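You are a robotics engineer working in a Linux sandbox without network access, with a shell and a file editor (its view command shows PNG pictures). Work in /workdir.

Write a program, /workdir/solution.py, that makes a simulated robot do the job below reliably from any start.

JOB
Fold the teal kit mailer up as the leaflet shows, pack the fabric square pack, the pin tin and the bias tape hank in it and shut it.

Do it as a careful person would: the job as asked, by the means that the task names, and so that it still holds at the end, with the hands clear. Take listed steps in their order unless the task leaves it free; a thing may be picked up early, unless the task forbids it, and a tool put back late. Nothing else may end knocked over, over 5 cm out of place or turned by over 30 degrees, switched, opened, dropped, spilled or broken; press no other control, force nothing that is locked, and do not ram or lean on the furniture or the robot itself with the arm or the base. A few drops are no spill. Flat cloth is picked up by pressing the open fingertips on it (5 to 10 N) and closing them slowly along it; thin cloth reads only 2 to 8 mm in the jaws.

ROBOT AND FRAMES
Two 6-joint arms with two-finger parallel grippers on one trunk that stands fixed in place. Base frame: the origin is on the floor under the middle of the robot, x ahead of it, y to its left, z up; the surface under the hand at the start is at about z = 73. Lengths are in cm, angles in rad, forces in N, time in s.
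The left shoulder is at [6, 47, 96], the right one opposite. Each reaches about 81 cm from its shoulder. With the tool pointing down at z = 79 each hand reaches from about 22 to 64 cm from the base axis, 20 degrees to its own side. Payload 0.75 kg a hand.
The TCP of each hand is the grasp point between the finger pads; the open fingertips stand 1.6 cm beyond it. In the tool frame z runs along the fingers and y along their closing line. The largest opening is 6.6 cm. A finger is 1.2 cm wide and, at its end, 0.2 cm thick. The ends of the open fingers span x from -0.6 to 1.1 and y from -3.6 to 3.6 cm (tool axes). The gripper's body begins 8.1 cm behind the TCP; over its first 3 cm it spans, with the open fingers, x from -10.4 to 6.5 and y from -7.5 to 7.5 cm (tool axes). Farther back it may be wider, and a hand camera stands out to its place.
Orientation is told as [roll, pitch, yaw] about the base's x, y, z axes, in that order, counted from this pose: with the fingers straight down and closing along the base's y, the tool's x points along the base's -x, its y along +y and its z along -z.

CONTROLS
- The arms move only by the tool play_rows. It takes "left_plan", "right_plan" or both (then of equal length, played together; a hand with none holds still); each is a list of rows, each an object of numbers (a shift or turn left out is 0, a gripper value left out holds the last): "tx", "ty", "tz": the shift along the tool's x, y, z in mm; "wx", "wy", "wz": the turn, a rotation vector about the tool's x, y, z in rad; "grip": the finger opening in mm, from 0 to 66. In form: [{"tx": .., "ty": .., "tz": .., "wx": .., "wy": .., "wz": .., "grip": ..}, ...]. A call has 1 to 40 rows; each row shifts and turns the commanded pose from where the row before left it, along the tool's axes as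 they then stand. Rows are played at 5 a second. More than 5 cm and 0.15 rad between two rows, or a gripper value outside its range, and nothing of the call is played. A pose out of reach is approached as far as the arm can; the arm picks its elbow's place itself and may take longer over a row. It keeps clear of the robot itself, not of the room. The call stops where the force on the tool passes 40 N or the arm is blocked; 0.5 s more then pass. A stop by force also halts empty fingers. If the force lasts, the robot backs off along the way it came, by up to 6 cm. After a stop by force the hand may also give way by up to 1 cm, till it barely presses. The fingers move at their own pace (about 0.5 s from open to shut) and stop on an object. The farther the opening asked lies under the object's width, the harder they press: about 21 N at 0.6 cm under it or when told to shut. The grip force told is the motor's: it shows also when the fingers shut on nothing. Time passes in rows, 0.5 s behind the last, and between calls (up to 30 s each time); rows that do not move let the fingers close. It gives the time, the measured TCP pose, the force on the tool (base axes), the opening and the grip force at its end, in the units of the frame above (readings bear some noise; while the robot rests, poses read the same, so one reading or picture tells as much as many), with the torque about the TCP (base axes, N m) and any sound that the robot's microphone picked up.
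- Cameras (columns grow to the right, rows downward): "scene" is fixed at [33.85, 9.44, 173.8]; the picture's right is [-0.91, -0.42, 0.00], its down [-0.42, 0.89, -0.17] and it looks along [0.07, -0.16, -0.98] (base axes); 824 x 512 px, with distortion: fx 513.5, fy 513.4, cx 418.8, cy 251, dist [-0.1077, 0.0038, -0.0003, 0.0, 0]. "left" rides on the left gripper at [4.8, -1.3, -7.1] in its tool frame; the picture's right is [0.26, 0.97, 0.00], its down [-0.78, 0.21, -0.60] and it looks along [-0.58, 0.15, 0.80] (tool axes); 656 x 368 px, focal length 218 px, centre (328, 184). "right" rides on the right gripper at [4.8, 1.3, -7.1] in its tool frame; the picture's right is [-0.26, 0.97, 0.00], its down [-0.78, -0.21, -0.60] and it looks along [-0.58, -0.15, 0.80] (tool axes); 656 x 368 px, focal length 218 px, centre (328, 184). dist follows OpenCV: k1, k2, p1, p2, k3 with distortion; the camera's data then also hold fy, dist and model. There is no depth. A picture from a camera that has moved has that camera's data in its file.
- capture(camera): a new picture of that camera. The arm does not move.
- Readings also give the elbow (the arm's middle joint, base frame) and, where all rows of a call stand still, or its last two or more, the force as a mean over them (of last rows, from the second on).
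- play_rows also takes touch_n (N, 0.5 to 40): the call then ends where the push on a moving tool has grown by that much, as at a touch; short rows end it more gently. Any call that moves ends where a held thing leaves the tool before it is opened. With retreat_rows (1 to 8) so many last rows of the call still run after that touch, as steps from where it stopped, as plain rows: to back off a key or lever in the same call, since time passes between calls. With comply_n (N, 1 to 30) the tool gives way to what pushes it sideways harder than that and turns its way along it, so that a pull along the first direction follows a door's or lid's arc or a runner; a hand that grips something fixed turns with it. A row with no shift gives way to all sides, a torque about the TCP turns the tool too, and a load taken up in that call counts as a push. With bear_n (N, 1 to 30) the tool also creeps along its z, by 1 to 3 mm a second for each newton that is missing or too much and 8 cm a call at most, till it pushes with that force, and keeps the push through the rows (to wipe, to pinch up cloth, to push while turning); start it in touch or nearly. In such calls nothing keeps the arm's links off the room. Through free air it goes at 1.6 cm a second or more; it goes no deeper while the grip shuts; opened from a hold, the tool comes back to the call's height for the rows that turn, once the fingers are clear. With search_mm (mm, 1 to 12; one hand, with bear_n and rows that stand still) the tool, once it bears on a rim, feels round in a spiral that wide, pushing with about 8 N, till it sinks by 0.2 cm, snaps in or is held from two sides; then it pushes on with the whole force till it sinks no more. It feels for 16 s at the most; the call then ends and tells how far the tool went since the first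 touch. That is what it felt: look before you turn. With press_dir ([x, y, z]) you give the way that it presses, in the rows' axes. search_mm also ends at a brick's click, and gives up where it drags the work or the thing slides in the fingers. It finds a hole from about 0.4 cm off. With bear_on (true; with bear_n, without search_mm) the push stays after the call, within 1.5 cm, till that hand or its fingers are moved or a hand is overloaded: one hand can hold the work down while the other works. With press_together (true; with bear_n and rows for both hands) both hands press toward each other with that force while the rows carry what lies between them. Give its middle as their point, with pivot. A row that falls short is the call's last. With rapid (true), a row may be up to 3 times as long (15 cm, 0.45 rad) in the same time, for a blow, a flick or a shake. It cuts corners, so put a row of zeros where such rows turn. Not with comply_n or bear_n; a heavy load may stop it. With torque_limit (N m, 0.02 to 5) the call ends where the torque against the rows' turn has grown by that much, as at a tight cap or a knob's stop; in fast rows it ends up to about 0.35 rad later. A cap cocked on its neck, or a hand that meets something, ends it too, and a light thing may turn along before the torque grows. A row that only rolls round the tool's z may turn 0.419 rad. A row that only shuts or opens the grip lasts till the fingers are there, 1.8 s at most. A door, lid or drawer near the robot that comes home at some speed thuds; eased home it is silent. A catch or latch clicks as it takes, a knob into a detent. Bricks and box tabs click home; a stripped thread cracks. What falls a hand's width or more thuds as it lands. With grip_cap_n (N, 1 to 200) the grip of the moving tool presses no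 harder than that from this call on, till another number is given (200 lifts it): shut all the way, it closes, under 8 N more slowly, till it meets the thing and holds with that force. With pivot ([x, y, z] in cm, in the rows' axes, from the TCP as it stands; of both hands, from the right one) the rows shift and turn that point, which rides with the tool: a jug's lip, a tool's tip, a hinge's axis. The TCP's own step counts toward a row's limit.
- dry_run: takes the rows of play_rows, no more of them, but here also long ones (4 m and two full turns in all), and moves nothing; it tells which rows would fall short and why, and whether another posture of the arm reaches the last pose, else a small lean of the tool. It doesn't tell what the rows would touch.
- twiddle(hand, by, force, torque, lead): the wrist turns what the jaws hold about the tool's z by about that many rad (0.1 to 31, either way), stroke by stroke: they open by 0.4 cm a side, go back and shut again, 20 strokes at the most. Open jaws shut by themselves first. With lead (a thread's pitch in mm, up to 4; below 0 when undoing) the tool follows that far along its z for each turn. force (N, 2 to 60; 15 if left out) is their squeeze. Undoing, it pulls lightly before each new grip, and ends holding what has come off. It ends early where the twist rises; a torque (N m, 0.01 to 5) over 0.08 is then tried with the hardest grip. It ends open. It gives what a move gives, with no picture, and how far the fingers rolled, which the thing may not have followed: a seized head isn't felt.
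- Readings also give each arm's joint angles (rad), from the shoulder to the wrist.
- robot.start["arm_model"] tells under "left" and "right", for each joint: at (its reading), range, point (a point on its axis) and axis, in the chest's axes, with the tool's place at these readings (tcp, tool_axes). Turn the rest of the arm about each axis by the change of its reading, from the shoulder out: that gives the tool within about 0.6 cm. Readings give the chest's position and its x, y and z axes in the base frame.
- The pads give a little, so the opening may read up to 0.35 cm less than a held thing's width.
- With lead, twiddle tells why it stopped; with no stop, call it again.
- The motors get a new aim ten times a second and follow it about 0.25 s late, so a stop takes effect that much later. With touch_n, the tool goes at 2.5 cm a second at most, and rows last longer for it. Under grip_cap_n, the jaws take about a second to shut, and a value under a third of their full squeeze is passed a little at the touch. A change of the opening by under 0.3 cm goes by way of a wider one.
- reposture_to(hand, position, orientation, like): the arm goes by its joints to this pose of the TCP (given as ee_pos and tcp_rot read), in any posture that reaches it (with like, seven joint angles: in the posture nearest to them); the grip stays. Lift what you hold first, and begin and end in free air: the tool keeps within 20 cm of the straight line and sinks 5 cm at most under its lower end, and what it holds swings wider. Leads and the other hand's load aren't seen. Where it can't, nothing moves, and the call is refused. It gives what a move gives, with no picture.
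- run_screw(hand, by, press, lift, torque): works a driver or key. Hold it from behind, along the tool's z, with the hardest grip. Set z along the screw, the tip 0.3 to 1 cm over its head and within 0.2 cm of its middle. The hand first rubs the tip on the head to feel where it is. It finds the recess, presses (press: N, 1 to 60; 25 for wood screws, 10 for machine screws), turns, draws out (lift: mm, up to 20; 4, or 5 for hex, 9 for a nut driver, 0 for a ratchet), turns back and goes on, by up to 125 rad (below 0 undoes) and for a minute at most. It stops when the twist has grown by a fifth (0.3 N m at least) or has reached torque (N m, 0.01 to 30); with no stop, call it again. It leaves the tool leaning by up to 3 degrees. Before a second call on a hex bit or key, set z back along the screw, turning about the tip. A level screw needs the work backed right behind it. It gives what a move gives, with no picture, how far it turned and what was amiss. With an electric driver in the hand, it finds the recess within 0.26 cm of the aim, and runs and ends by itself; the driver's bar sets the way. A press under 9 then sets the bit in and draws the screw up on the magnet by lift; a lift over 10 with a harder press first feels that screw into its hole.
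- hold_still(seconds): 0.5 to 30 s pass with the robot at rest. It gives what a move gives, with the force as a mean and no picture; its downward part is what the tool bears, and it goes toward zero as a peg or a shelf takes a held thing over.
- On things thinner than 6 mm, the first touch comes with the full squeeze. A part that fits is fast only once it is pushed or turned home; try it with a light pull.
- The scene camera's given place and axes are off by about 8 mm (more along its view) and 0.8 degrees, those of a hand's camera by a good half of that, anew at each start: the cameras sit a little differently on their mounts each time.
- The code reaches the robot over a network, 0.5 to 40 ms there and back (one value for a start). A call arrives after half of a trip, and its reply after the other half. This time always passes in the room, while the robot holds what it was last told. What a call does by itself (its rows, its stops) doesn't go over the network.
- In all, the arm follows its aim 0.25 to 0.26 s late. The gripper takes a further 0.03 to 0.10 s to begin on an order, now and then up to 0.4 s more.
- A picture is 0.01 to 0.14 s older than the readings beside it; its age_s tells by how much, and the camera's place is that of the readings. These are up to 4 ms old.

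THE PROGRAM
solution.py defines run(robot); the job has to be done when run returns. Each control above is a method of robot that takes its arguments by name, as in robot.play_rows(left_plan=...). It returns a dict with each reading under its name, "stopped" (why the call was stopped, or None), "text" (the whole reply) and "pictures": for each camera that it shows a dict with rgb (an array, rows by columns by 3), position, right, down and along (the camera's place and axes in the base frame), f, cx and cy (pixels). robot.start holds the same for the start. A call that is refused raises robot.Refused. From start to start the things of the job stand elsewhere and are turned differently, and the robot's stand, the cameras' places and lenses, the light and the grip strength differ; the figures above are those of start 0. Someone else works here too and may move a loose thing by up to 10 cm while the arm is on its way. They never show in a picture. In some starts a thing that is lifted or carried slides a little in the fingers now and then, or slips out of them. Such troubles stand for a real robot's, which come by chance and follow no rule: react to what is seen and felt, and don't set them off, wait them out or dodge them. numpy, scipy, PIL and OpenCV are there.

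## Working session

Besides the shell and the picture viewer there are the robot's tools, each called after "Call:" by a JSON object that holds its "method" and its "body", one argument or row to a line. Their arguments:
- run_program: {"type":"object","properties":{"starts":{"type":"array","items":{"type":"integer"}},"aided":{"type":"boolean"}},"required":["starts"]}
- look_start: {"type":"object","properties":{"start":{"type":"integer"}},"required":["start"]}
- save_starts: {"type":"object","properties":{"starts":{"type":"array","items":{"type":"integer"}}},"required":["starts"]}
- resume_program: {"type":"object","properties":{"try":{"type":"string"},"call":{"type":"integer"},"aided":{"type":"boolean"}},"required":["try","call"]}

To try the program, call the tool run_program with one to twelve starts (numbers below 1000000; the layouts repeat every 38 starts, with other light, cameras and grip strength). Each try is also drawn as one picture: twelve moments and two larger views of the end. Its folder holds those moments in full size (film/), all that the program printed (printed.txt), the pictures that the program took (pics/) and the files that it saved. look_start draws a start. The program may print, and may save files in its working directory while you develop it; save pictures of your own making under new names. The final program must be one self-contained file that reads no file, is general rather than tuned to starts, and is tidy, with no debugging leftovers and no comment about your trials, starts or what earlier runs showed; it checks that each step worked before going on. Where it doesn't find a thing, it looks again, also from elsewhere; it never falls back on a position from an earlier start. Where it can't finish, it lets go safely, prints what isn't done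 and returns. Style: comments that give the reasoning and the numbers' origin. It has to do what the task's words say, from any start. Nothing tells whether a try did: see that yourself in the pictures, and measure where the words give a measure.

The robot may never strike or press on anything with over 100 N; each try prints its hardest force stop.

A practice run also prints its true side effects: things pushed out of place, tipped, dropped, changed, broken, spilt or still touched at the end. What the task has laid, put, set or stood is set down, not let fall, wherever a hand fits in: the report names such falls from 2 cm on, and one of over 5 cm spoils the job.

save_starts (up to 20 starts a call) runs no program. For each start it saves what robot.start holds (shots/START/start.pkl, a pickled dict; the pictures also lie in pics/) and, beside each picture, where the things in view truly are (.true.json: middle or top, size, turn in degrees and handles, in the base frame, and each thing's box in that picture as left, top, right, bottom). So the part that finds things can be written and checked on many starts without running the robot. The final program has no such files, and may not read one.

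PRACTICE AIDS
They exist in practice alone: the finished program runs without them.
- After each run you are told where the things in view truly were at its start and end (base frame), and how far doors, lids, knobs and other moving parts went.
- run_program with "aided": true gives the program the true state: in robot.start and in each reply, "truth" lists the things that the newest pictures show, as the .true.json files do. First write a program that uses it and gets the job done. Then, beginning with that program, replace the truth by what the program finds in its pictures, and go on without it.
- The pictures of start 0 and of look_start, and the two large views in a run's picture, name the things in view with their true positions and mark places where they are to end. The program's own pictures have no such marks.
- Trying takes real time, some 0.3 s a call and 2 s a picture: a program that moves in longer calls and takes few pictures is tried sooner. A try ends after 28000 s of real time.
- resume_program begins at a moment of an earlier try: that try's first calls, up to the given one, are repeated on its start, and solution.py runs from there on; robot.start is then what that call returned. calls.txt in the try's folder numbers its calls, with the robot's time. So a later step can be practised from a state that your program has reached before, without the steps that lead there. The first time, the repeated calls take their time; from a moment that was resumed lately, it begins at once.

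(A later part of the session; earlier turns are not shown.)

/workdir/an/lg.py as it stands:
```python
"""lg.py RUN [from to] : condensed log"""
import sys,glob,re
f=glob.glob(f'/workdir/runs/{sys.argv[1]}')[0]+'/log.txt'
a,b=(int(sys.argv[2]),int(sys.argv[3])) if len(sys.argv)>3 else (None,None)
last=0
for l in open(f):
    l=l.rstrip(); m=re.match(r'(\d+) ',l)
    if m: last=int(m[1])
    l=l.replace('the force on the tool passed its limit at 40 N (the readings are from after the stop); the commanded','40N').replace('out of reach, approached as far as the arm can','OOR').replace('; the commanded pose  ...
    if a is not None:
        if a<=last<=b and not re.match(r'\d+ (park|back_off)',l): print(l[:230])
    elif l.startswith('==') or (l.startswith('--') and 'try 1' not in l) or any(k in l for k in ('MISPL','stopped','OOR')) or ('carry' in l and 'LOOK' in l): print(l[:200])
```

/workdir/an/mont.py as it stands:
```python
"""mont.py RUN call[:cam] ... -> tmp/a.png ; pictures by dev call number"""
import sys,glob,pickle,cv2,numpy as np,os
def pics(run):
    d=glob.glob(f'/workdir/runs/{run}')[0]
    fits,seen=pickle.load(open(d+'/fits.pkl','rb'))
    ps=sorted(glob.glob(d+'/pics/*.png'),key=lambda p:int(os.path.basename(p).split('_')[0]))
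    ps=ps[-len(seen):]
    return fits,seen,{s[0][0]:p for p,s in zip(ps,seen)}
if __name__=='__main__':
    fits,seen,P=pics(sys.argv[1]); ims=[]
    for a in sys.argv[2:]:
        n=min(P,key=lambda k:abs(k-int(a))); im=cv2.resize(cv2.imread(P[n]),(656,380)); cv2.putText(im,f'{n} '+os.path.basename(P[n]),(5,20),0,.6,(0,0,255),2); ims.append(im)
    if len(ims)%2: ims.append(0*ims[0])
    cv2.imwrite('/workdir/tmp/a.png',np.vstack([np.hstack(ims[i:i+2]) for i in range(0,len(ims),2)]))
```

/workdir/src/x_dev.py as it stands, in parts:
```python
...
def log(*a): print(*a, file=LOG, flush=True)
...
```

```bash
cd /workdir && n=$(grep "== pack the bias" runs/083_start47/log.txt | awk '{print $(NF-2)}'); python an/lg.py 083_start47 $n 548 | cut -c1-220
```

```text
405 pinch_wall:1099 r -5.6,-3.8,9.1 e 0.0,-0.1,0.0 F 2,2,3 g3.96
406 pinch_wall:1100 LOOK r(0.95,0.02) ok 38.3,-15.6,-15.2 err 1.2,-0.1,0.8 F:85/90 B:96/90
407 pinch_wall:1102 r -5.6,-2.9,3.6 e 0.0,0.1,0.1 F -1,0,9 g0.17 |38.0,-15.7,-15.0,0.0,0.0| FSP<39.8,-12.0,74.1,168.0,0.0> PT<38.7,-18.1,74.1,165.0,0.0> LI=99
408 carry:1158 r -4.7,-10.1,3.6 e 0.1,0.4,-0.0 F 1,1,-2 g0.17 |36.9,-22.9,-15.0,0.0,0.0| FSP<38.7,-19.1,74.1,168.0,0.0> PT<37.6,-25.2,74.1,165.0,0.0>
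410 carry:1161 LOOK s(0.49,0.02) r(0.97,0.02) ok 37.6,-22.7,-14.8 err 0.7,0.2,0.2 B:94/90
411 arrange:1199 r -5.9,-3.0,3.6 e 0.1,0.4,-0.0 F 2,0,-2 g0.17
412 let_go:1145 r -6.0,-4.1,9.3 e 0.0,0.1,-0.2 F -0,-0,-6 g3.97
413 pick:1626 r 5.8,26.3,6.2 e 0.1,0.0,-0.1 F -9,-17,1 g5.65
415 pick:1633 r 6.6,27.3,2.7 e -0.0,0.1,0.1 F -9,-17,3 g5.65
416 pick:1634 r 7.1,28.2,1.0 e -0.1,0.2,0.3 F -10,-18,6 g5.65
417 pick:1635 r 7.2,28.2,0.8 e 0.0,0.2,0.2 F -7,-14,5 g3.70 BTH<51.7,2.4,74.2,-139.0,0.0>
418 pack:1671 r 7.2,28.1,6.9 e 0.0,0.1,0.2 F 1,3,-5 g3.70 BTH<51.7,2.2,80.2,-140.0,0.0>
419 pack:1676 r 0.0,-5.6,10.0 e 0.0,-0.1,-0.1 F 2,2,4 g3.70 BTH<35.8,-28.2,83.3,162.0,12.0>
420 pack:1678 LOOK r(0.97,0.15) ok 37.9,-22.8,-15.0 err 0.9,0.0,0.0 F:85/90 B:94/90
422 pack:1680 r 0.8,-5.6,3.2 e 0.0,-0.1,-0.1 F 0,3,3 g3.70 BTH<36.7,-28.5,76.5,162.0,12.0>
423 pack:1681 r 1.5,-4.7,2.7 e 0.0,0.0,0.0 F 0,2,4 g3.68 stopped in row 7 (right hand): 40N pose is  |37.5,-22.5,-15.0,0.0,0.0| FSP<39.3,-18.7,74.1,168.0,0.0> PT<38.6,-24.6,74.1,166.0,0.0> BTH<37.6,-27.9,76.0,162.0,10.0>
424 pack:1684 r 6.6,28.3,7.3 e -0.2,0.2,0.7 F -6,-11,7 g3.68 |48.2,-7.3,-11.0,0.1,0.0| FSP<49.3,-3.6,74.2,174.0,0.0> PT<48.6,-10.3,74.1,171.0,0.0> BTH<51.5,2.4,80.6,-140.0,3.0>
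425 pack:1685 r 6.6,30.9,6.8 e 0.0,0.0,0.0 F -1,-1,1 g3.68 stopped in row 6 (right hand): 40N pose is  |48.4,-6.5,-11.0,3.6,22.0| FSP<49.9,-0.9,75.4,172.0,22.0> PT<49.7,-5.1,77.0,172.0,22.0> BTH<52.1,4.9,80.1,-140.0,3.0>
427 let_go:1145 l -26.8,60.9,28.6 e 0.0,0.1,0.0 F -0,1,-5 g6.61
429 let_go:1145 r 4.9,28.2,11.5 e -0.0,0.0,-0.4 F 10,18,-3 g3.99 |49.7,-6.1,0.0,0.1,0.0| FSP<50.0,-0.2,74.1,-179.0,0.0> PT<50.5,-4.7,74.1,-179.0,0.0> BTH<52.0,7.9,74.7,-111.0,8.0>
433 find_mailer:1836 LOOK s(0.62,0.02) ok 50.1,-5.8,0.1 err 0.4,0.3,0.1
-- try 2 call 434
436 pinch_wall:1099 r -5.8,-3.8,9.0 e -0.1,-0.0,-0.1 F 1,1,3 g3.97
437 pinch_wall:1100 LOOK r(0.96,0.01) ok 49.9,-5.8,0.2 err 0.2,0.3,0.2 LT:80/95 LI:100/85
438 pinch_wall:1102 r -5.6,-3.0,3.4 e 0.0,-0.0,-0.2 F 0,1,8 g0.21
439 carry:1158 r -20.8,-0.6,3.4 e 0.4,-0.3,-0.2 F 1,1,-2 g0.21 |35.4,-7.8,-39.0,0.1,0.0| FSP<39.3,-3.4,74.2,142.0,0.0> PT<36.8,-7.3,74.1,142.0,0.0>
441 carry:1161 LOOK s(0.43,0.04) r(0.97,0.00) ok 35.7,-7.7,-38.6 err 0.3,0.1,0.4 LT:80/94 LI:100/86
442 arrange:1199 r -5.8,-3.1,3.4 e 0.5,0.0,-0.2 F -1,7,-3 g0.21
443 let_go:1145 r -6.3,-4.0,9.5 e -0.0,-0.1,-0.0 F -0,2,-5 g3.98
445 pick:1626 l 1.5,24.8,6.3 e 0.0,-0.0,-0.1 F -7,-0,2 g5.70
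447 pick:1633 l 2.9,23.3,2.9 e 0.1,0.1,0.1 F -18,-1,4 g5.70
448 pick:1634 l 3.1,22.6,0.7 e 0.1,-0.0,0.0 F -20,-0,3 g5.70
449 pick:1635 l 3.2,22.7,0.7 e 0.2,0.0,0.0 F -3,-0,2 g3.68
450 pack:1671 l 3.1,22.6,6.7 e 0.1,-0.1,0.1 F 4,0,-5 g3.68 BTH<52.1,7.7,80.8,-112.0,9.0>
452 pack:1676 l 0.0,-5.5,10.0 e 0.0,-0.0,-0.1 F -13,6,1 g3.68 BTH<31.9,-12.1,84.0,-40.0,14.0>
453 pack:1678 LOOK l(0.96,0.24) ok 35.8,-7.7,-37.7 err 0.4,0.1,1.3 LT:80/94 LI:100/85
455 pack:1680 l 0.6,-5.4,2.9 e -0.2,0.1,-0.4 F 0,0,3 g3.68 BTH<32.6,-12.3,77.0,-39.0,13.0>
456 pack:1681 l 0.7,-4.8,0.9 e -0.1,-0.0,-0.2 F -2,-1,7 g3.68 BTH<33.1,-11.9,75.0,-39.0,13.0>
457 pack:1690 l 0.2,-3.7,10.4 e 0.2,-0.1,0.3 F 1,-1,-5 g4.48 |35.2,-7.9,-38.0,0.0,0.0| BTH<33.1,-12.1,74.1,-40.0,0.0>
== shut the lid call 458 t 1177.0
-- try 1 call 458
461 pinch_wall:1099 r -5.6,-3.8,9.1 e 0.0,-0.0,0.1 F -1,2,4 g3.96
462 pinch_wall:1100 LOOK r(0.96,0.04) ok 35.4,-7.8,-37.2 err 0.2,0.1,0.8 LT:80/94 LI:100/86
463 pinch_wall:1102 r -5.8,-3.0,3.6 e -0.1,0.0,0.0 F -1,1,10 g0.18
464 carry:1158 r 0.3,-5.3,3.6 e -0.2,-0.1,-0.0 F -0,3,-2 g0.18 |38.4,-10.9,-15.0,0.1,0.0| FSP<40.2,-5.3,74.1,166.0,0.0> PT<39.5,-9.9,74.1,166.0,0.0> BTH<38.1,-15.6,74.1,-16.0,0.0>
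466 carry:1161 LOOK s(0.47,0.03) r(0.97,0.03) ok 38.8,-10.7,-14.1 err 0.4,0.2,-0.1 LT:80/94 LI:100/86
467 arrange:1199 r -5.9,-3.0,3.5 e -0.3,-0.0,-0.0 F 2,3,-2 g0.18
468 let_go:1145 r -5.7,-3.9,9.6 e -0.0,-0.0,0.1 F -0,-1,-7 g4.01
470 turn_wings_in:1748 l 6.8,13.8,19.1 e 0.1,0.1,-0.1 F -18,10,-4 g4.02
471 turn_wings_in:1749 LOOK l(0.70,0.05) ok 38.7,-10.6,-14.0 err 0.3,0.3,-0.0 LT:80/94 LI:100/86
472 turn_wings_in:1748 r 7.0,-13.9,19.2 e 0.1,-0.2,0.1 F 2,1,5 g3.97
473 turn_wings_in:1749 LOOK r(0.52,0.04) ok 38.5,-10.6,-13.5 err 0.1,0.3,0.5 LT:80/94
474 turn_wings_in:1751 l 5.9,11.9,13.3 e 0.0,0.3,-0.2 F -16,9,-2 g0.15 RW=4
474 turn_wings_in:1751 r 5.7,-11.6,13.4 e 0.1,0.1,-0.1 F -5,-4,0 g0.15
475 turn_wings_in:1755 l 2.2,8.3,13.2 e -0.1,0.2,-0.4 F -12,12,-0 g0.37 |38.3,-10.7,-14.0,0.1,0.0| RW=95 LW=95
475 turn_wings_in:1755 r 2.3,-8.1,13.3 e 0.1,0.0,-0.2 F -3,-5,2 g0.35
476 turn_wings_in:1758 l 1.1,8.1,12.6 e -0.1,-0.0,-0.3 F 12,-12,-2 g0.37 FSP<39.9,-5.2,74.2,166.0,0.0> L=8
476 turn_wings_in:1758 r 1.3,-8.1,12.8 e 0.1,0.0,-0.2 F 6,8,0 g0.38
477 turn_wings_in:1758 l 0.1,8.1,11.8 e -0.1,0.0,-0.3 F 9,-11,-5 g0.37 L=16
477 turn_wings_in:1758 r 0.3,-8.0,12.0 e 0.1,0.1,-0.2 F 1,3,6 g0.38
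478 turn_wings_in:1758 l -0.8,8.2,10.7 e -0.2,0.1,-0.5 F 5,-9,-1 g0.38 L=26
478 turn_wings_in:1758 r -0.4,-8.0,11.0 e 0.2,0.1,-0.2 F 1,4,3 g0.37
479 turn_wings_in:1758 l -1.5,8.1,9.7 e -0.2,0.0,-0.4 F 1,-2,5 g0.33 |38.5,-10.7,-14.0,0.2,1.0| L=35
479 turn_wings_in:1758 r -1.1,-8.0,10.0 e 0.2,0.1,-0.1 F 1,4,4 g0.37
480 turn_wings_in:1758 l -2.0,8.3,8.6 e -0.2,0.1,-0.4 F 2,-2,3 g0.33 PT<39.2,-9.6,74.2,167.0,1.0> LW=93 L=44
480 turn_wings_in:1758 r -1.6,-8.1,9.0 e 0.2,0.1,-0.0 F 0,-4,6 g0.32
482 turn_wings_in:1760 l -0.2,9.1,11.7 e 0.1,-0.2,0.2 F 1,-2,-4 g2.17 |37.4,-11.1,-21.0,0.0,0.0| FSP<39.3,-5.8,74.1,158.0,0.0> PT<37.4,-11.0,74.1,155.0,0.0> BTH<36.4,-15.8,74.1,-23.0,0.0> RW=82 LW=80 L=23
482 turn_wings_in:1760 r -0.1,-9.2,11.4 e 0.2,0.1,-0.1 F -2,-1,-6 g2.23
483 turn_wings_in:1761 l -3.5,10.4,15.0 e 0.1,0.2,-0.1 F 7,-8,-5 g2.17
483 turn_wings_in:1761 r -3.5,-10.1,14.8 e 0.2,0.1,-0.3 F 3,7,-5 g2.23
486 turn_wings_in:1762 LOOK s(0.34,0.04) l(0.96,0.00) r(0.95,0.00) ok 37.6,-10.8,-20.2 err 0.3,0.3,0.8 LT:80/94 LI:100/86 RW:78/82 [L=23] [LW=82] [RW=78]
-- try 2 call 486
488 press_on:1091 l -2.3,11.0,9.1 e 0.0,-0.0,0.0 F -9,4,4 g4.60
489 press_on:1092 LOOK l(0.95,0.00) ok 37.7,-10.8,-19.7 err 0.4,0.3,1.3 LT:80/94 LI:100/86 RW:78/82
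490 press_on:1093 l -2.3,9.5,7.8 e 0.0,0.0,0.0 F -10,4,3 g4.60
491 press_on:1094 l -2.2,9.1,6.7 e 0.1,0.4,-0.5 F 1,0,19 g4.55 |37.3,-11.3,-21.0,0.1,0.0| PT<37.3,-11.3,74.1,155.0,0.0>
492 bend_tuck:1770 r -0.6,-10.4,20.0 e -0.1,-0.0,0.1 F -4,-3,5 g3.01 H 2,2,18 BTH<36.3,-16.1,74.1,-23.0,0.0> RW=80
493 bend_tuck:1772 LOOK r(0.86,0.00) ok 37.7,-10.9,-19.4 err 0.4,0.5,1.6 LT:80/94 LI:100/86 [T=0]
494 bend_tuck:1774 r 0.4,-8.5,20.3 e 0.1,-0.1,0.0 F -4,-3,2 g3.01 H 1,0,18
495 bend_tuck:1775 r 0.4,-6.2,20.1 e 0.1,0.2,-0.2 F -3,-4,3 g0.15 H 1,1,17 LW=61 L=19
496 bend_tuck:1779 r -3.1,-6.5,18.2 e 0.0,0.0,0.0 F -1,-1,3 g0.28 stopped in row 17 (right hand): 40N pose is |36.7,-11.6,-24.0,0.1,0.0| FSP<39.0,-6.4,74.2,155.0,0.0> PT<36.7,-11.5,74.1,152.0,0.0> BTH<35.5,-16.2,74.1,-26
498 let_go:1145 r -2.9,-12.4,16.6 e -0.1,-0.0,-0.3 F 4,4,3 g3.97 T=18
500 let_go:1145 l -2.4,14.1,9.9 e -0.2,0.0,-0.2 F 10,-4,-6 g4.56
503 find_mailer:1836 LOOK s(0.45,0.02) ok 36.7,-11.4,-24.0 err 0.1,0.2,-0.0 T:26/18 LW:89/52 RT:80/86 RI:100/93 RW:89/80 [L=23] [T=26]
-- try 3 call 504
505 press_on:1091 l -2.0,11.1,9.1 e 0.3,0.0,-0.0 F -10,3,4 g4.58 |36.3,-12.2,-24.0,0.1,0.0| FSP<38.6,-7.0,74.2,155.0,0.0> PT<36.4,-12.1,74.1,152.0,0.0> BTH<35.1,-16.8,74.1,-26.0,0.0>
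506 press_on:1092 LOOK l(0.95,0.00) ok 36.6,-11.9,-22.9 err 0.3,0.3,1.1 T:26/18 LT:80/95 LI:100/85 LW:89/53 RT:80/86 RW:89/80
507 press_on:1093 l -2.2,9.4,7.9 e 0.1,-0.1,0.1 F -7,3,3 g4.58 |35.2,-13.9,-22.0,0.1,0.0| FSP<37.4,-8.6,74.2,157.0,0.0> PT<35.3,-13.7,74.1,154.0,0.0> BTH<34.2,-18.5,74.1,-24.0,0.0> LW=54
508 press_on:1094 l -3.7,9.5,3.9 e -1.4,0.8,-3.3 F 2,-0,4 g4.58
509 bend_tuck:1770 r -1.7,-10.4,19.2 e 0.1,-0.0,0.2 F -1,-4,1 g2.97 H -0,0,2
510 bend_tuck:1772 LOOK r(0.83,0.02) ok 36.4,-12.2,-20.7 err 1.2,1.7,1.3 T:26/18 LT:80/95 LI:100/85 LW:89/54 RT:80/86 RI:100/93 RW:89/80 [T=26]
511 bend_tuck:1774 r -1.9,-8.5,18.8 e -0.1,-0.1,-0.2 F -3,-4,5 g2.97 H -0,0,3
512 bend_tuck:1775 r -1.6,-6.3,18.8 e 0.1,0.1,-0.2 F -1,-2,3 g0.20 H -1,1,3 T=25
513 bend_tuck:1779 r -4.4,-6.2,17.8 e 0.0,0.0,0.0 F 0,-0,-0 g0.28 stopped in row 14 (right hand): 40N pose is |34.6,-13.2,-18.0,0.5,5.0| FSP<36.4,-7.7,74.6,161.0,5.0> PT<34.7,-13.0,74.6,158.0,5.0> BTH<33.9,-17.9,74.6,-20
515 let_go:1145 r -3.6,-12.2,17.0 e 0.1,-0.1,0.1 F 5,3,5 g4.00 |34.2,-12.9,-16.0,2.3,14.0| FSP<35.8,-8.1,77.7,161.0,14.0> PT<34.2,-13.3,76.3,158.0,14.0> BTH<33.6,-17.9,75.1,-20.0,14.0> RW=80 T=33 LW=48 RI=92
517 let_go:1145 l -3.3,14.5,7.4 e -0.2,-0.0,-0.2 F 11,-4,-6 g4.58
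520 find_mailer:1836 LOOK s(0.48,0.00) ok 34.5,-14.8,-25.3 err 0.1,0.2,0.7 T:25/22 LW:88/44 RT:80/88 RI:100/92 RW:89/80 [L=21] [T=25]
-- try 4 call 521
522 press_on:1091 l -2.0,11.2,9.2 e 0.3,0.2,0.1 F -12,5,3 g4.61 |33.8,-15.7,-25.0,0.1,0.0| FSP<36.3,-10.8,74.2,153.0,0.0> PT<33.9,-15.8,74.1,150.0,0.0> BTH<32.5,-20.5,74.1,-28.0,0.0> LW=46
523 press_on:1092 LOOK l(0.95,0.00) ok 34.1,-15.4,-23.9 err 0.3,0.3,1.1 LT:80/95 LI:100/85 LW:86/46 RT:80/88 RI:100/92 RW:89/80
524 press_on:1093 l -2.2,9.3,7.7 e 0.1,-0.2,-0.1 F -10,5,4 g4.63 |32.6,-17.3,-22.0,0.1,0.0| FSP<34.9,-12.2,74.1,155.0,0.0> PT<32.8,-17.3,74.1,152.0,0.0> BTH<31.5,-22.1,74.1,-26.0,0.0> LW=52
525 press_on:1094 l -3.5,9.7,3.7 e -1.2,0.9,-3.5 F 0,1,3 g4.63
526 bend_tuck:1770 r -1.9,-10.5,19.0 e -0.1,-0.1,-0.0 F -3,-2,-6 g2.97 H 1,1,3
527 bend_tuck:1772 LOOK r(0.84,0.02) ok 33.8,-15.9,-20.8 err 1.2,1.4,1.2 LT:80/95 LI:100/85 LW:86/52 RT:80/88 RI:100/92 RW:89/80 [T=24]
528 bend_tuck:1774 r -1.7,-8.3,19.0 e 0.0,0.1,-0.1 F -4,-2,-6 g2.97 H 0,0,2
529 bend_tuck:1775 r -1.7,-6.3,19.1 e -0.0,0.1,0.0 F -1,-3,-0 g0.17 H -1,1,2 T=23 L=22
530 bend_tuck:1779 r -4.3,-6.4,17.5 e 0.0,0.0,0.0 F -0,-0,-0 g0.27 stopped in row 13 (right hand): 40N pose is |31.5,-16.7,-20.0,0.2,1.0| FSP<33.7,-11.6,74.3,157.0,1.0> PT<31.9,-16.8,74.2,154.0,1.0> BTH<30.6,-21.6,74.2,-
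532 let_go:1145 r -3.7,-12.2,16.7 e -0.1,0.0,0.0 F 4,4,3 g3.99 |31.5,-16.7,-18.0,2.0,12.0| FSP<33.5,-11.9,77.3,158.0,12.0> PT<31.9,-17.0,76.1,156.0,12.0> BTH<30.7,-21.7,75.0,-22.0,12.0> T=32 LW=45
534 let_go:1145 l -2.6,14.9,7.2 e 0.0,0.1,-0.4 F 12,-5,-6 g4.63
537 find_mailer:1836 LOOK s(0.49,0.00) ok 31.7,-17.8,-22.6 err 0.2,0.1,0.4 LT:80/95 LW:88/42 RT:80/89 RI:100/90 RW:89/80 [L=22] [T=23]
-- try 5 call 538
539 press_on:1091 l -2.1,11.2,9.2 e 0.2,0.2,0.1 F -10,6,4 g4.61 |31.0,-18.7,-22.0,0.0,0.0| FSP<33.5,-13.6,74.2,154.0,0.0> PT<31.5,-18.8,74.1,152.0,0.0> BTH<30.0,-23.6,74.1,-26.0,0.0> LW=48 L=23
540 press_on:1092 LOOK l(0.95,0.00) ok 31.4,-18.5,-21.4 err 0.4,0.2,0.6 LT:80/95 LI:100/84 LW:87/48 RT:80/89 RI:100/90 RW:89/80
541 press_on:1093 l -2.3,9.5,7.8 e -0.0,-0.0,0.0 F -11,7,3 g4.61 |30.0,-20.3,-20.0,0.1,0.0| FSP<32.4,-15.1,74.1,156.0,0.0> PT<30.5,-20.3,74.1,154.0,0.0> BTH<29.1,-25.2,74.1,-24.0,0.0> LW=54
542 press_on:1094 l -3.6,9.9,3.5 e -1.3,1.1,-3.7 F -1,1,3 g4.57
544 bend_tuck:1770 r -1.1,-19.0,21.5 e 0.0,0.0,0.0 F 7,-2,7 g2.95 right hand OOR: row 22 (row 22: the arm would meet the robot's body; short by 0.9 cm and 0.105 ra right hand OOR: row 1 (row 1: the arm would meet the rob
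546 let_go:1145 r 1.1,-26.0,22.5 e 0.8,-1.2,1.5 F -4,2,2 g3.97
548 let_go:1145 l -3.9,14.3,7.2 e -0.3,0.1,-0.1 F 11,-6,-6 g4.57
```

```bash
cd /workdir && cat > an/rim.py <<'E'
import sys,re,glob
for f in sorted(glob.glob('/workdir/runs/08[0-9]*/log.txt')):
    L=open(f).read().split('\n'); i=next((k for k,l in enumerate(L) if l.startswith('== shut')),None)
    if i is None: continue
    out=''; n=0
    for l in L[i:]:
        if l.startswith('-- try 4'): break
        b=re.search(r'\|([^|]*)\|',l); b='|'+','.join(b[1].split(',')[:3])+'|' if b else ''
        w=l.split()
        if len(w)<3: continue
        if w[1].startswith('turn_wings') and b: last=b
        if w[1].startswith('press_on'):
            if 'LOOK' in l: out+=f" [{last}] look err {w[7]} "
            elif float(w[3].split(',')[2])<8.4: out+=f"{w[3]} {b} "
        h=re.search(r' H (\S+)',l)
        if h and w[1][:4] in('bend','tuck') and n<9: out+=h[1].split(',')[2]+b+' '; n+=1
    print(f.split('/')[-2],out)
E
python an/rim.py; grep -n "wing" src/b_model.py | head
```

```text
43:                ('wing', 'lid', 8.2, [(12.25, 8.2), (12.7, 9.6), (13.4, 10.7), (14.4, 11.7), (15.6, 12.65),Traceback (most recent call last):
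  File "/workdir/an/rim.py", line 13, in <module>
    if 'LOOK' in l: out+=f" [{last}] look err {w[7]} "
                              ^^^^
NameError: name 'last' is not defined. Did you mean: 'list'?
```

```bash
cd /workdir/an && python mont.py 083_start73 451 455 464 486
```

```text
(no output)
```

View /workdir/tmp/a.png

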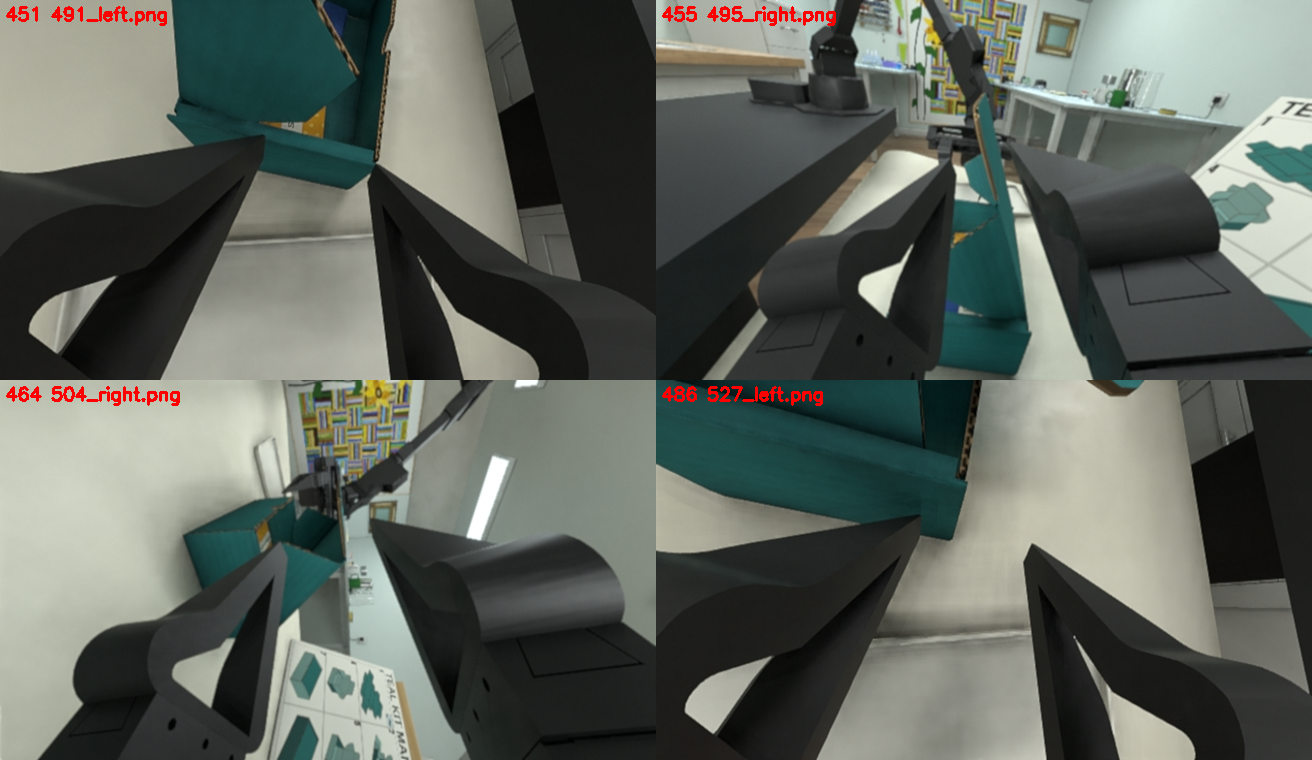

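```bash
cd /workdir; wc -l src/*.py; cat src/j_shut.py
```

```text
   132 src/a_geom.py
   101 src/b_model.py
   288 src/c_vision.py
   110 src/d_arms.py
   196 src/e_plan.py
   182 src/f_rig.py
   191 src/g_hands.py
   309 src/h_fold.py
   186 src/i_pack.py
   131 src/j_shut.py
   132 src/k_main.py
   103 src/x_dev.py
  2061 total
# ---------------------------------------------------------------- shutting the lid

HALF_DOWN = 45  # at this angle of the lid its wings are inside the side walls, and the tuck flap is still free
AJAR = 22       # where it springs back to from there


def over_wing(rig, side, wing, lid, grip=SHUT, back=0.):
    """A wing pinched from its far edge. As it turns in, the hand leans, so that the two hands' rails stay apart."""
    s, folds = SIDES[side], {'lid': lid, f'{side} wing': wing}
    lean = np.interp(wing, (50, 95), (0, 10))
    point, axes = spot(rig, f'{side} wing', (19, s * 11.6, -max(grip - 1, 0) / 2), folds)
    local = turn(Y, lean) @ turn(Z, s * 20) @ np.array([[0, 0, -1.], [s, 0, 0], [0, -s, 0]])
    return drawn_back(Way(point, axes @ local, grip, finger(s, max(grip, CARD + 2 * sind(lean)))), back)


def beside_tuck(rig, lid, tuck, grip=SHUT, out=0.):
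    """The tuck flap pinched from the right."""
    point, axes = spot(rig, 'tuck', (26.7, -6.4 - out, CARD / 2), {'lid': lid, 'tuck': tuck})
    return Way(point, axes @ turn(Z, -10) @ np.array([[1., 0, 0], [0, 0, 1], [0, -1, 0]]), grip)


def astride(rig, lid, tuck, depth, room):
    """One fingertip this deep down the tuck flap's outer face, the other with this much room over the lid."""
    folds, grip = {'lid': lid, 'tuck': tuck}, 5.4
    front, axes = spot(rig, 'tuck', (23.05 + depth, -1, 0), folds)
    rear = np.array([spot(rig, 'lid', (u, -1, -room), folds)[0] for u in np.arange(16, 23, .1)]) - front
    rear = rear[np.abs(np.linalg.norm(rear, axis=1) - grip).argmin()]
    lean = max(18, np.degrees(np.arctan2(rear[2], rear[0])))
    return Way(front, attitude(90, -lean, -8), grip, finger(1, grip),
               np.interp(tuck, (50, 90), (0, 3)) * axes[:, 2] - 3 * (room == 0) * Z)


def on_top(rig, lid, lean, press=0, gap=0):
    """The rear fingertip on the middle of the lid."""
    return Way(spot(rig, 'lid', (17.8, -1, -gap), {'lid': lid})[0], attitude(90, -lean, -8), WIDE, finger(-1, WIDE), -press * Z)


def turn_wings_in(rig):
    """Each hand turns a wing in, and both bring the lid half down. It springs back to about 20 degrees.
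    By then the side walls have caught the wings' slanting edges, and they steer them from there on."""
    def both(*rows):
        rig.play({side: [over_wing(rig, side, *row) for row in rows] for side in SIDES}, step=1.2)

    angle = rig.tracker.angle
    tuck_ways = (beside_tuck(rig, AJAR, 0, 3, 8), beside_tuck(rig, 58, 0), beside_tuck(rig, HALF_DOWN, 97),
                 astride(rig, 47, 53, 4.3, .7), astride(rig, 50, 108, 3.8, .3), astride(rig, 71, 103, 3, 0), on_top(rig, 90, -6))
    wing_rows = ((0, 0, 4, 3), (45, 0), (94, 0), (92, HALF_DOWN), (82, AJAR, 2.2, 5))
    if angle('lid') < 12:  # any lower, the lid is in the way of a hand that takes the front wall
        arrange(rig, [('left', hold_way(rig, 'left', 'rim')), *(('right', way) for way in tuck_ways),
                      *((side, over_wing(rig, side, *row)) for side in SIDES for row in wing_rows)])
    release(rig)
    for side in SIDES:
        rig.reach(side, over_wing(rig, side, angle(f'{side} wing'), angle('lid'), 4, 6), make_room=side == 'left')
        rig.look(side)
    lid, wings = angle('lid'), {side: angle(f'{side} wing') for side in SIDES}
    rig.play({side: [over_wing(rig, side, wings[side], lid, *row) for row in ((4, 5), (4,), (2,), (), ())]
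              for side in SIDES}, step=1.2)
    for side in SIDES:
        check_pinch(rig, side, 'wing')
    both(*((wing, lid) for wing in between(max(wings.values()) + 10, 94, 12)))
    foresee(rig, {'lid': AJAR, 'left wing': 81, 'right wing': 81}, {'lid': 6, 'left wing': 55, 'right wing': 55})
    for lid in between(lid, HALF_DOWN, 10)[1:]:
        both((94 if lid < HALF_DOWN else 92, lid))
    rig.wait(15)
    both((90, 35), (87, AJAR + 3), *[(84, AJAR + 2, 2.2)] * 6)
    both((82, AJAR + 2, 2.2, 5))
    rig.look('scene', *SIDES, slip=1.5)  # the wings spring out against the fingers, which may make the mailer jump


def bend_tuck(rig):
    """Pinch the tuck flap from the side, set the lid's crease so that the lid stays half down, and overbend the flap."""
    angle, way = rig.tracker.angle, partial(beside_tuck, rig)
    rig.park('right')
    hold(rig, {'left': 'rim'})
    rig.reach('right', way(angle('lid'), angle('tuck'), 3, 10), way(angle('lid'), angle('tuck'), 3, 4))
    rig.outcomes = [{'tuck': angle('tuck') + knock} for knock in (0, 20, 40)]  # only this side view would show a knock
    rig.look('right')
    lid, tuck = angle('lid'), angle('tuck')
    rig.move('right', way(lid, tuck, 3, 2), free=True)
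    rig.move('right', *(way(lid, tuck, grip) for grip in (3, 1.5, SHUT, SHUT, SHUT)), step=1.2)
    check_pinch(rig, 'right', 'tuck flap')
    rig.tracker.expect({'left wing': 89, 'right wing': 89}, 3)
    foresee(rig, {'lid': 47, 'tuck': 54})
    rig.move('right', *(way(lid, tuck) for lid in between(lid, 58, 5)), step=1)  # beyond 58 degrees it would stay too low
    rig.wait(5)
    rig.move('right', *(way(lid, max(tuck, least)) for lid, least in ((53, 12), (48, 25), (46, 40), (45, 55))), step=1.2)
    rig.move('right', *(way(HALF_DOWN, bent) for bent in (70, 85, 97)), step=1.2)
    rig.wait(5)
    rig.move('right', way(46, 80), way(47, 56), *[way(47, 52, 1.5)] * 5, way(47, 52, 1.5, 4), way(47, 52, 4.5, 11),
             step=1.2, free=True)
    rig.look('right')


def tuck_in(rig):
    """Astride the lid's edge, one fingertip folds the tuck flap under while the other steers the lid down behind
    the front wall. Then that fingertip presses the lid home, where the flap's friction keeps it."""
    angle, way = rig.tracker.angle, partial(astride, rig)
    hold(rig, {'left': 'rim'})
    if angle('lid') < 64:
        start = drawn_back(way(angle('lid'), angle('tuck'), 4.3, .7), 3)
        rig.travel('right', shifted(start, 0, -18, 2), start)
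        rig.look('right')
        lid, tuck = angle('lid'), angle('tuck')
        foresee(rig, {'lid': 70, 'tuck': 99}, {'lid': 70, 'tuck': 35})
        rig.creep('right', [way(*row) for row in (
            (lid, tuck, 4.3, .7), (lid, max(tuck, 66), 4.3, .7), (lid + 1, 80, 4.2, .7), (lid + 2, 94, 4, .6),
            (lid + 3, 108, 3.8, .3), (max(56, lid + 4), 109, 3.5, 0), (max(61, lid + 5), 108, 3.3, 0),
            (66, 106, 3.1, 0), (71, 103, 3, 0))])
    else:
        rig.reach('right', on_top(rig, angle('lid'), 15, gap=3))
    rig.outcomes = [{'lid': 90, 'tuck': 88}, {'lid': 76, 'tuck': 98}, {'lid': 74, 'tuck': 30}, {'lid': 50, 'tuck': 55}]
    rig.creep('right', [on_top(rig, *row) for row in ((71, 15, 3), (73, 5, 3), (78, -3, 3), (84, -6, 4), (90, -6, 6), (90, -6, 12))])
    rig.wait(10)
    felt = 90 - np.degrees((rig.where('right', finger(-1, WIDE), meant=False)[0][2] - 6.6) / 5.8)
    rig.move('right', on_top(rig, 90, -6, gap=4), Way((-7, -12, 16), attitude(70, 0, -25), WIDE), free=True)
    rig.look('scene', 'right', 'left')
    # The pictures show whether the lid has sprung up again. Its last 10 degrees the fingertip's height tells better.
    if angle('lid') > 79:
        rig.tracker.expect({'lid': felt}, 2)


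def shut(rig):
    angle = rig.tracker.angle
    if min(angle('left wing'), angle('right wing')) < 70 and angle('lid') < 30:
        turn_wings_in(rig)
    elif angle('tuck') < 45:
        bend_tuck(rig)
    else:
        tuck_in(rig)
```

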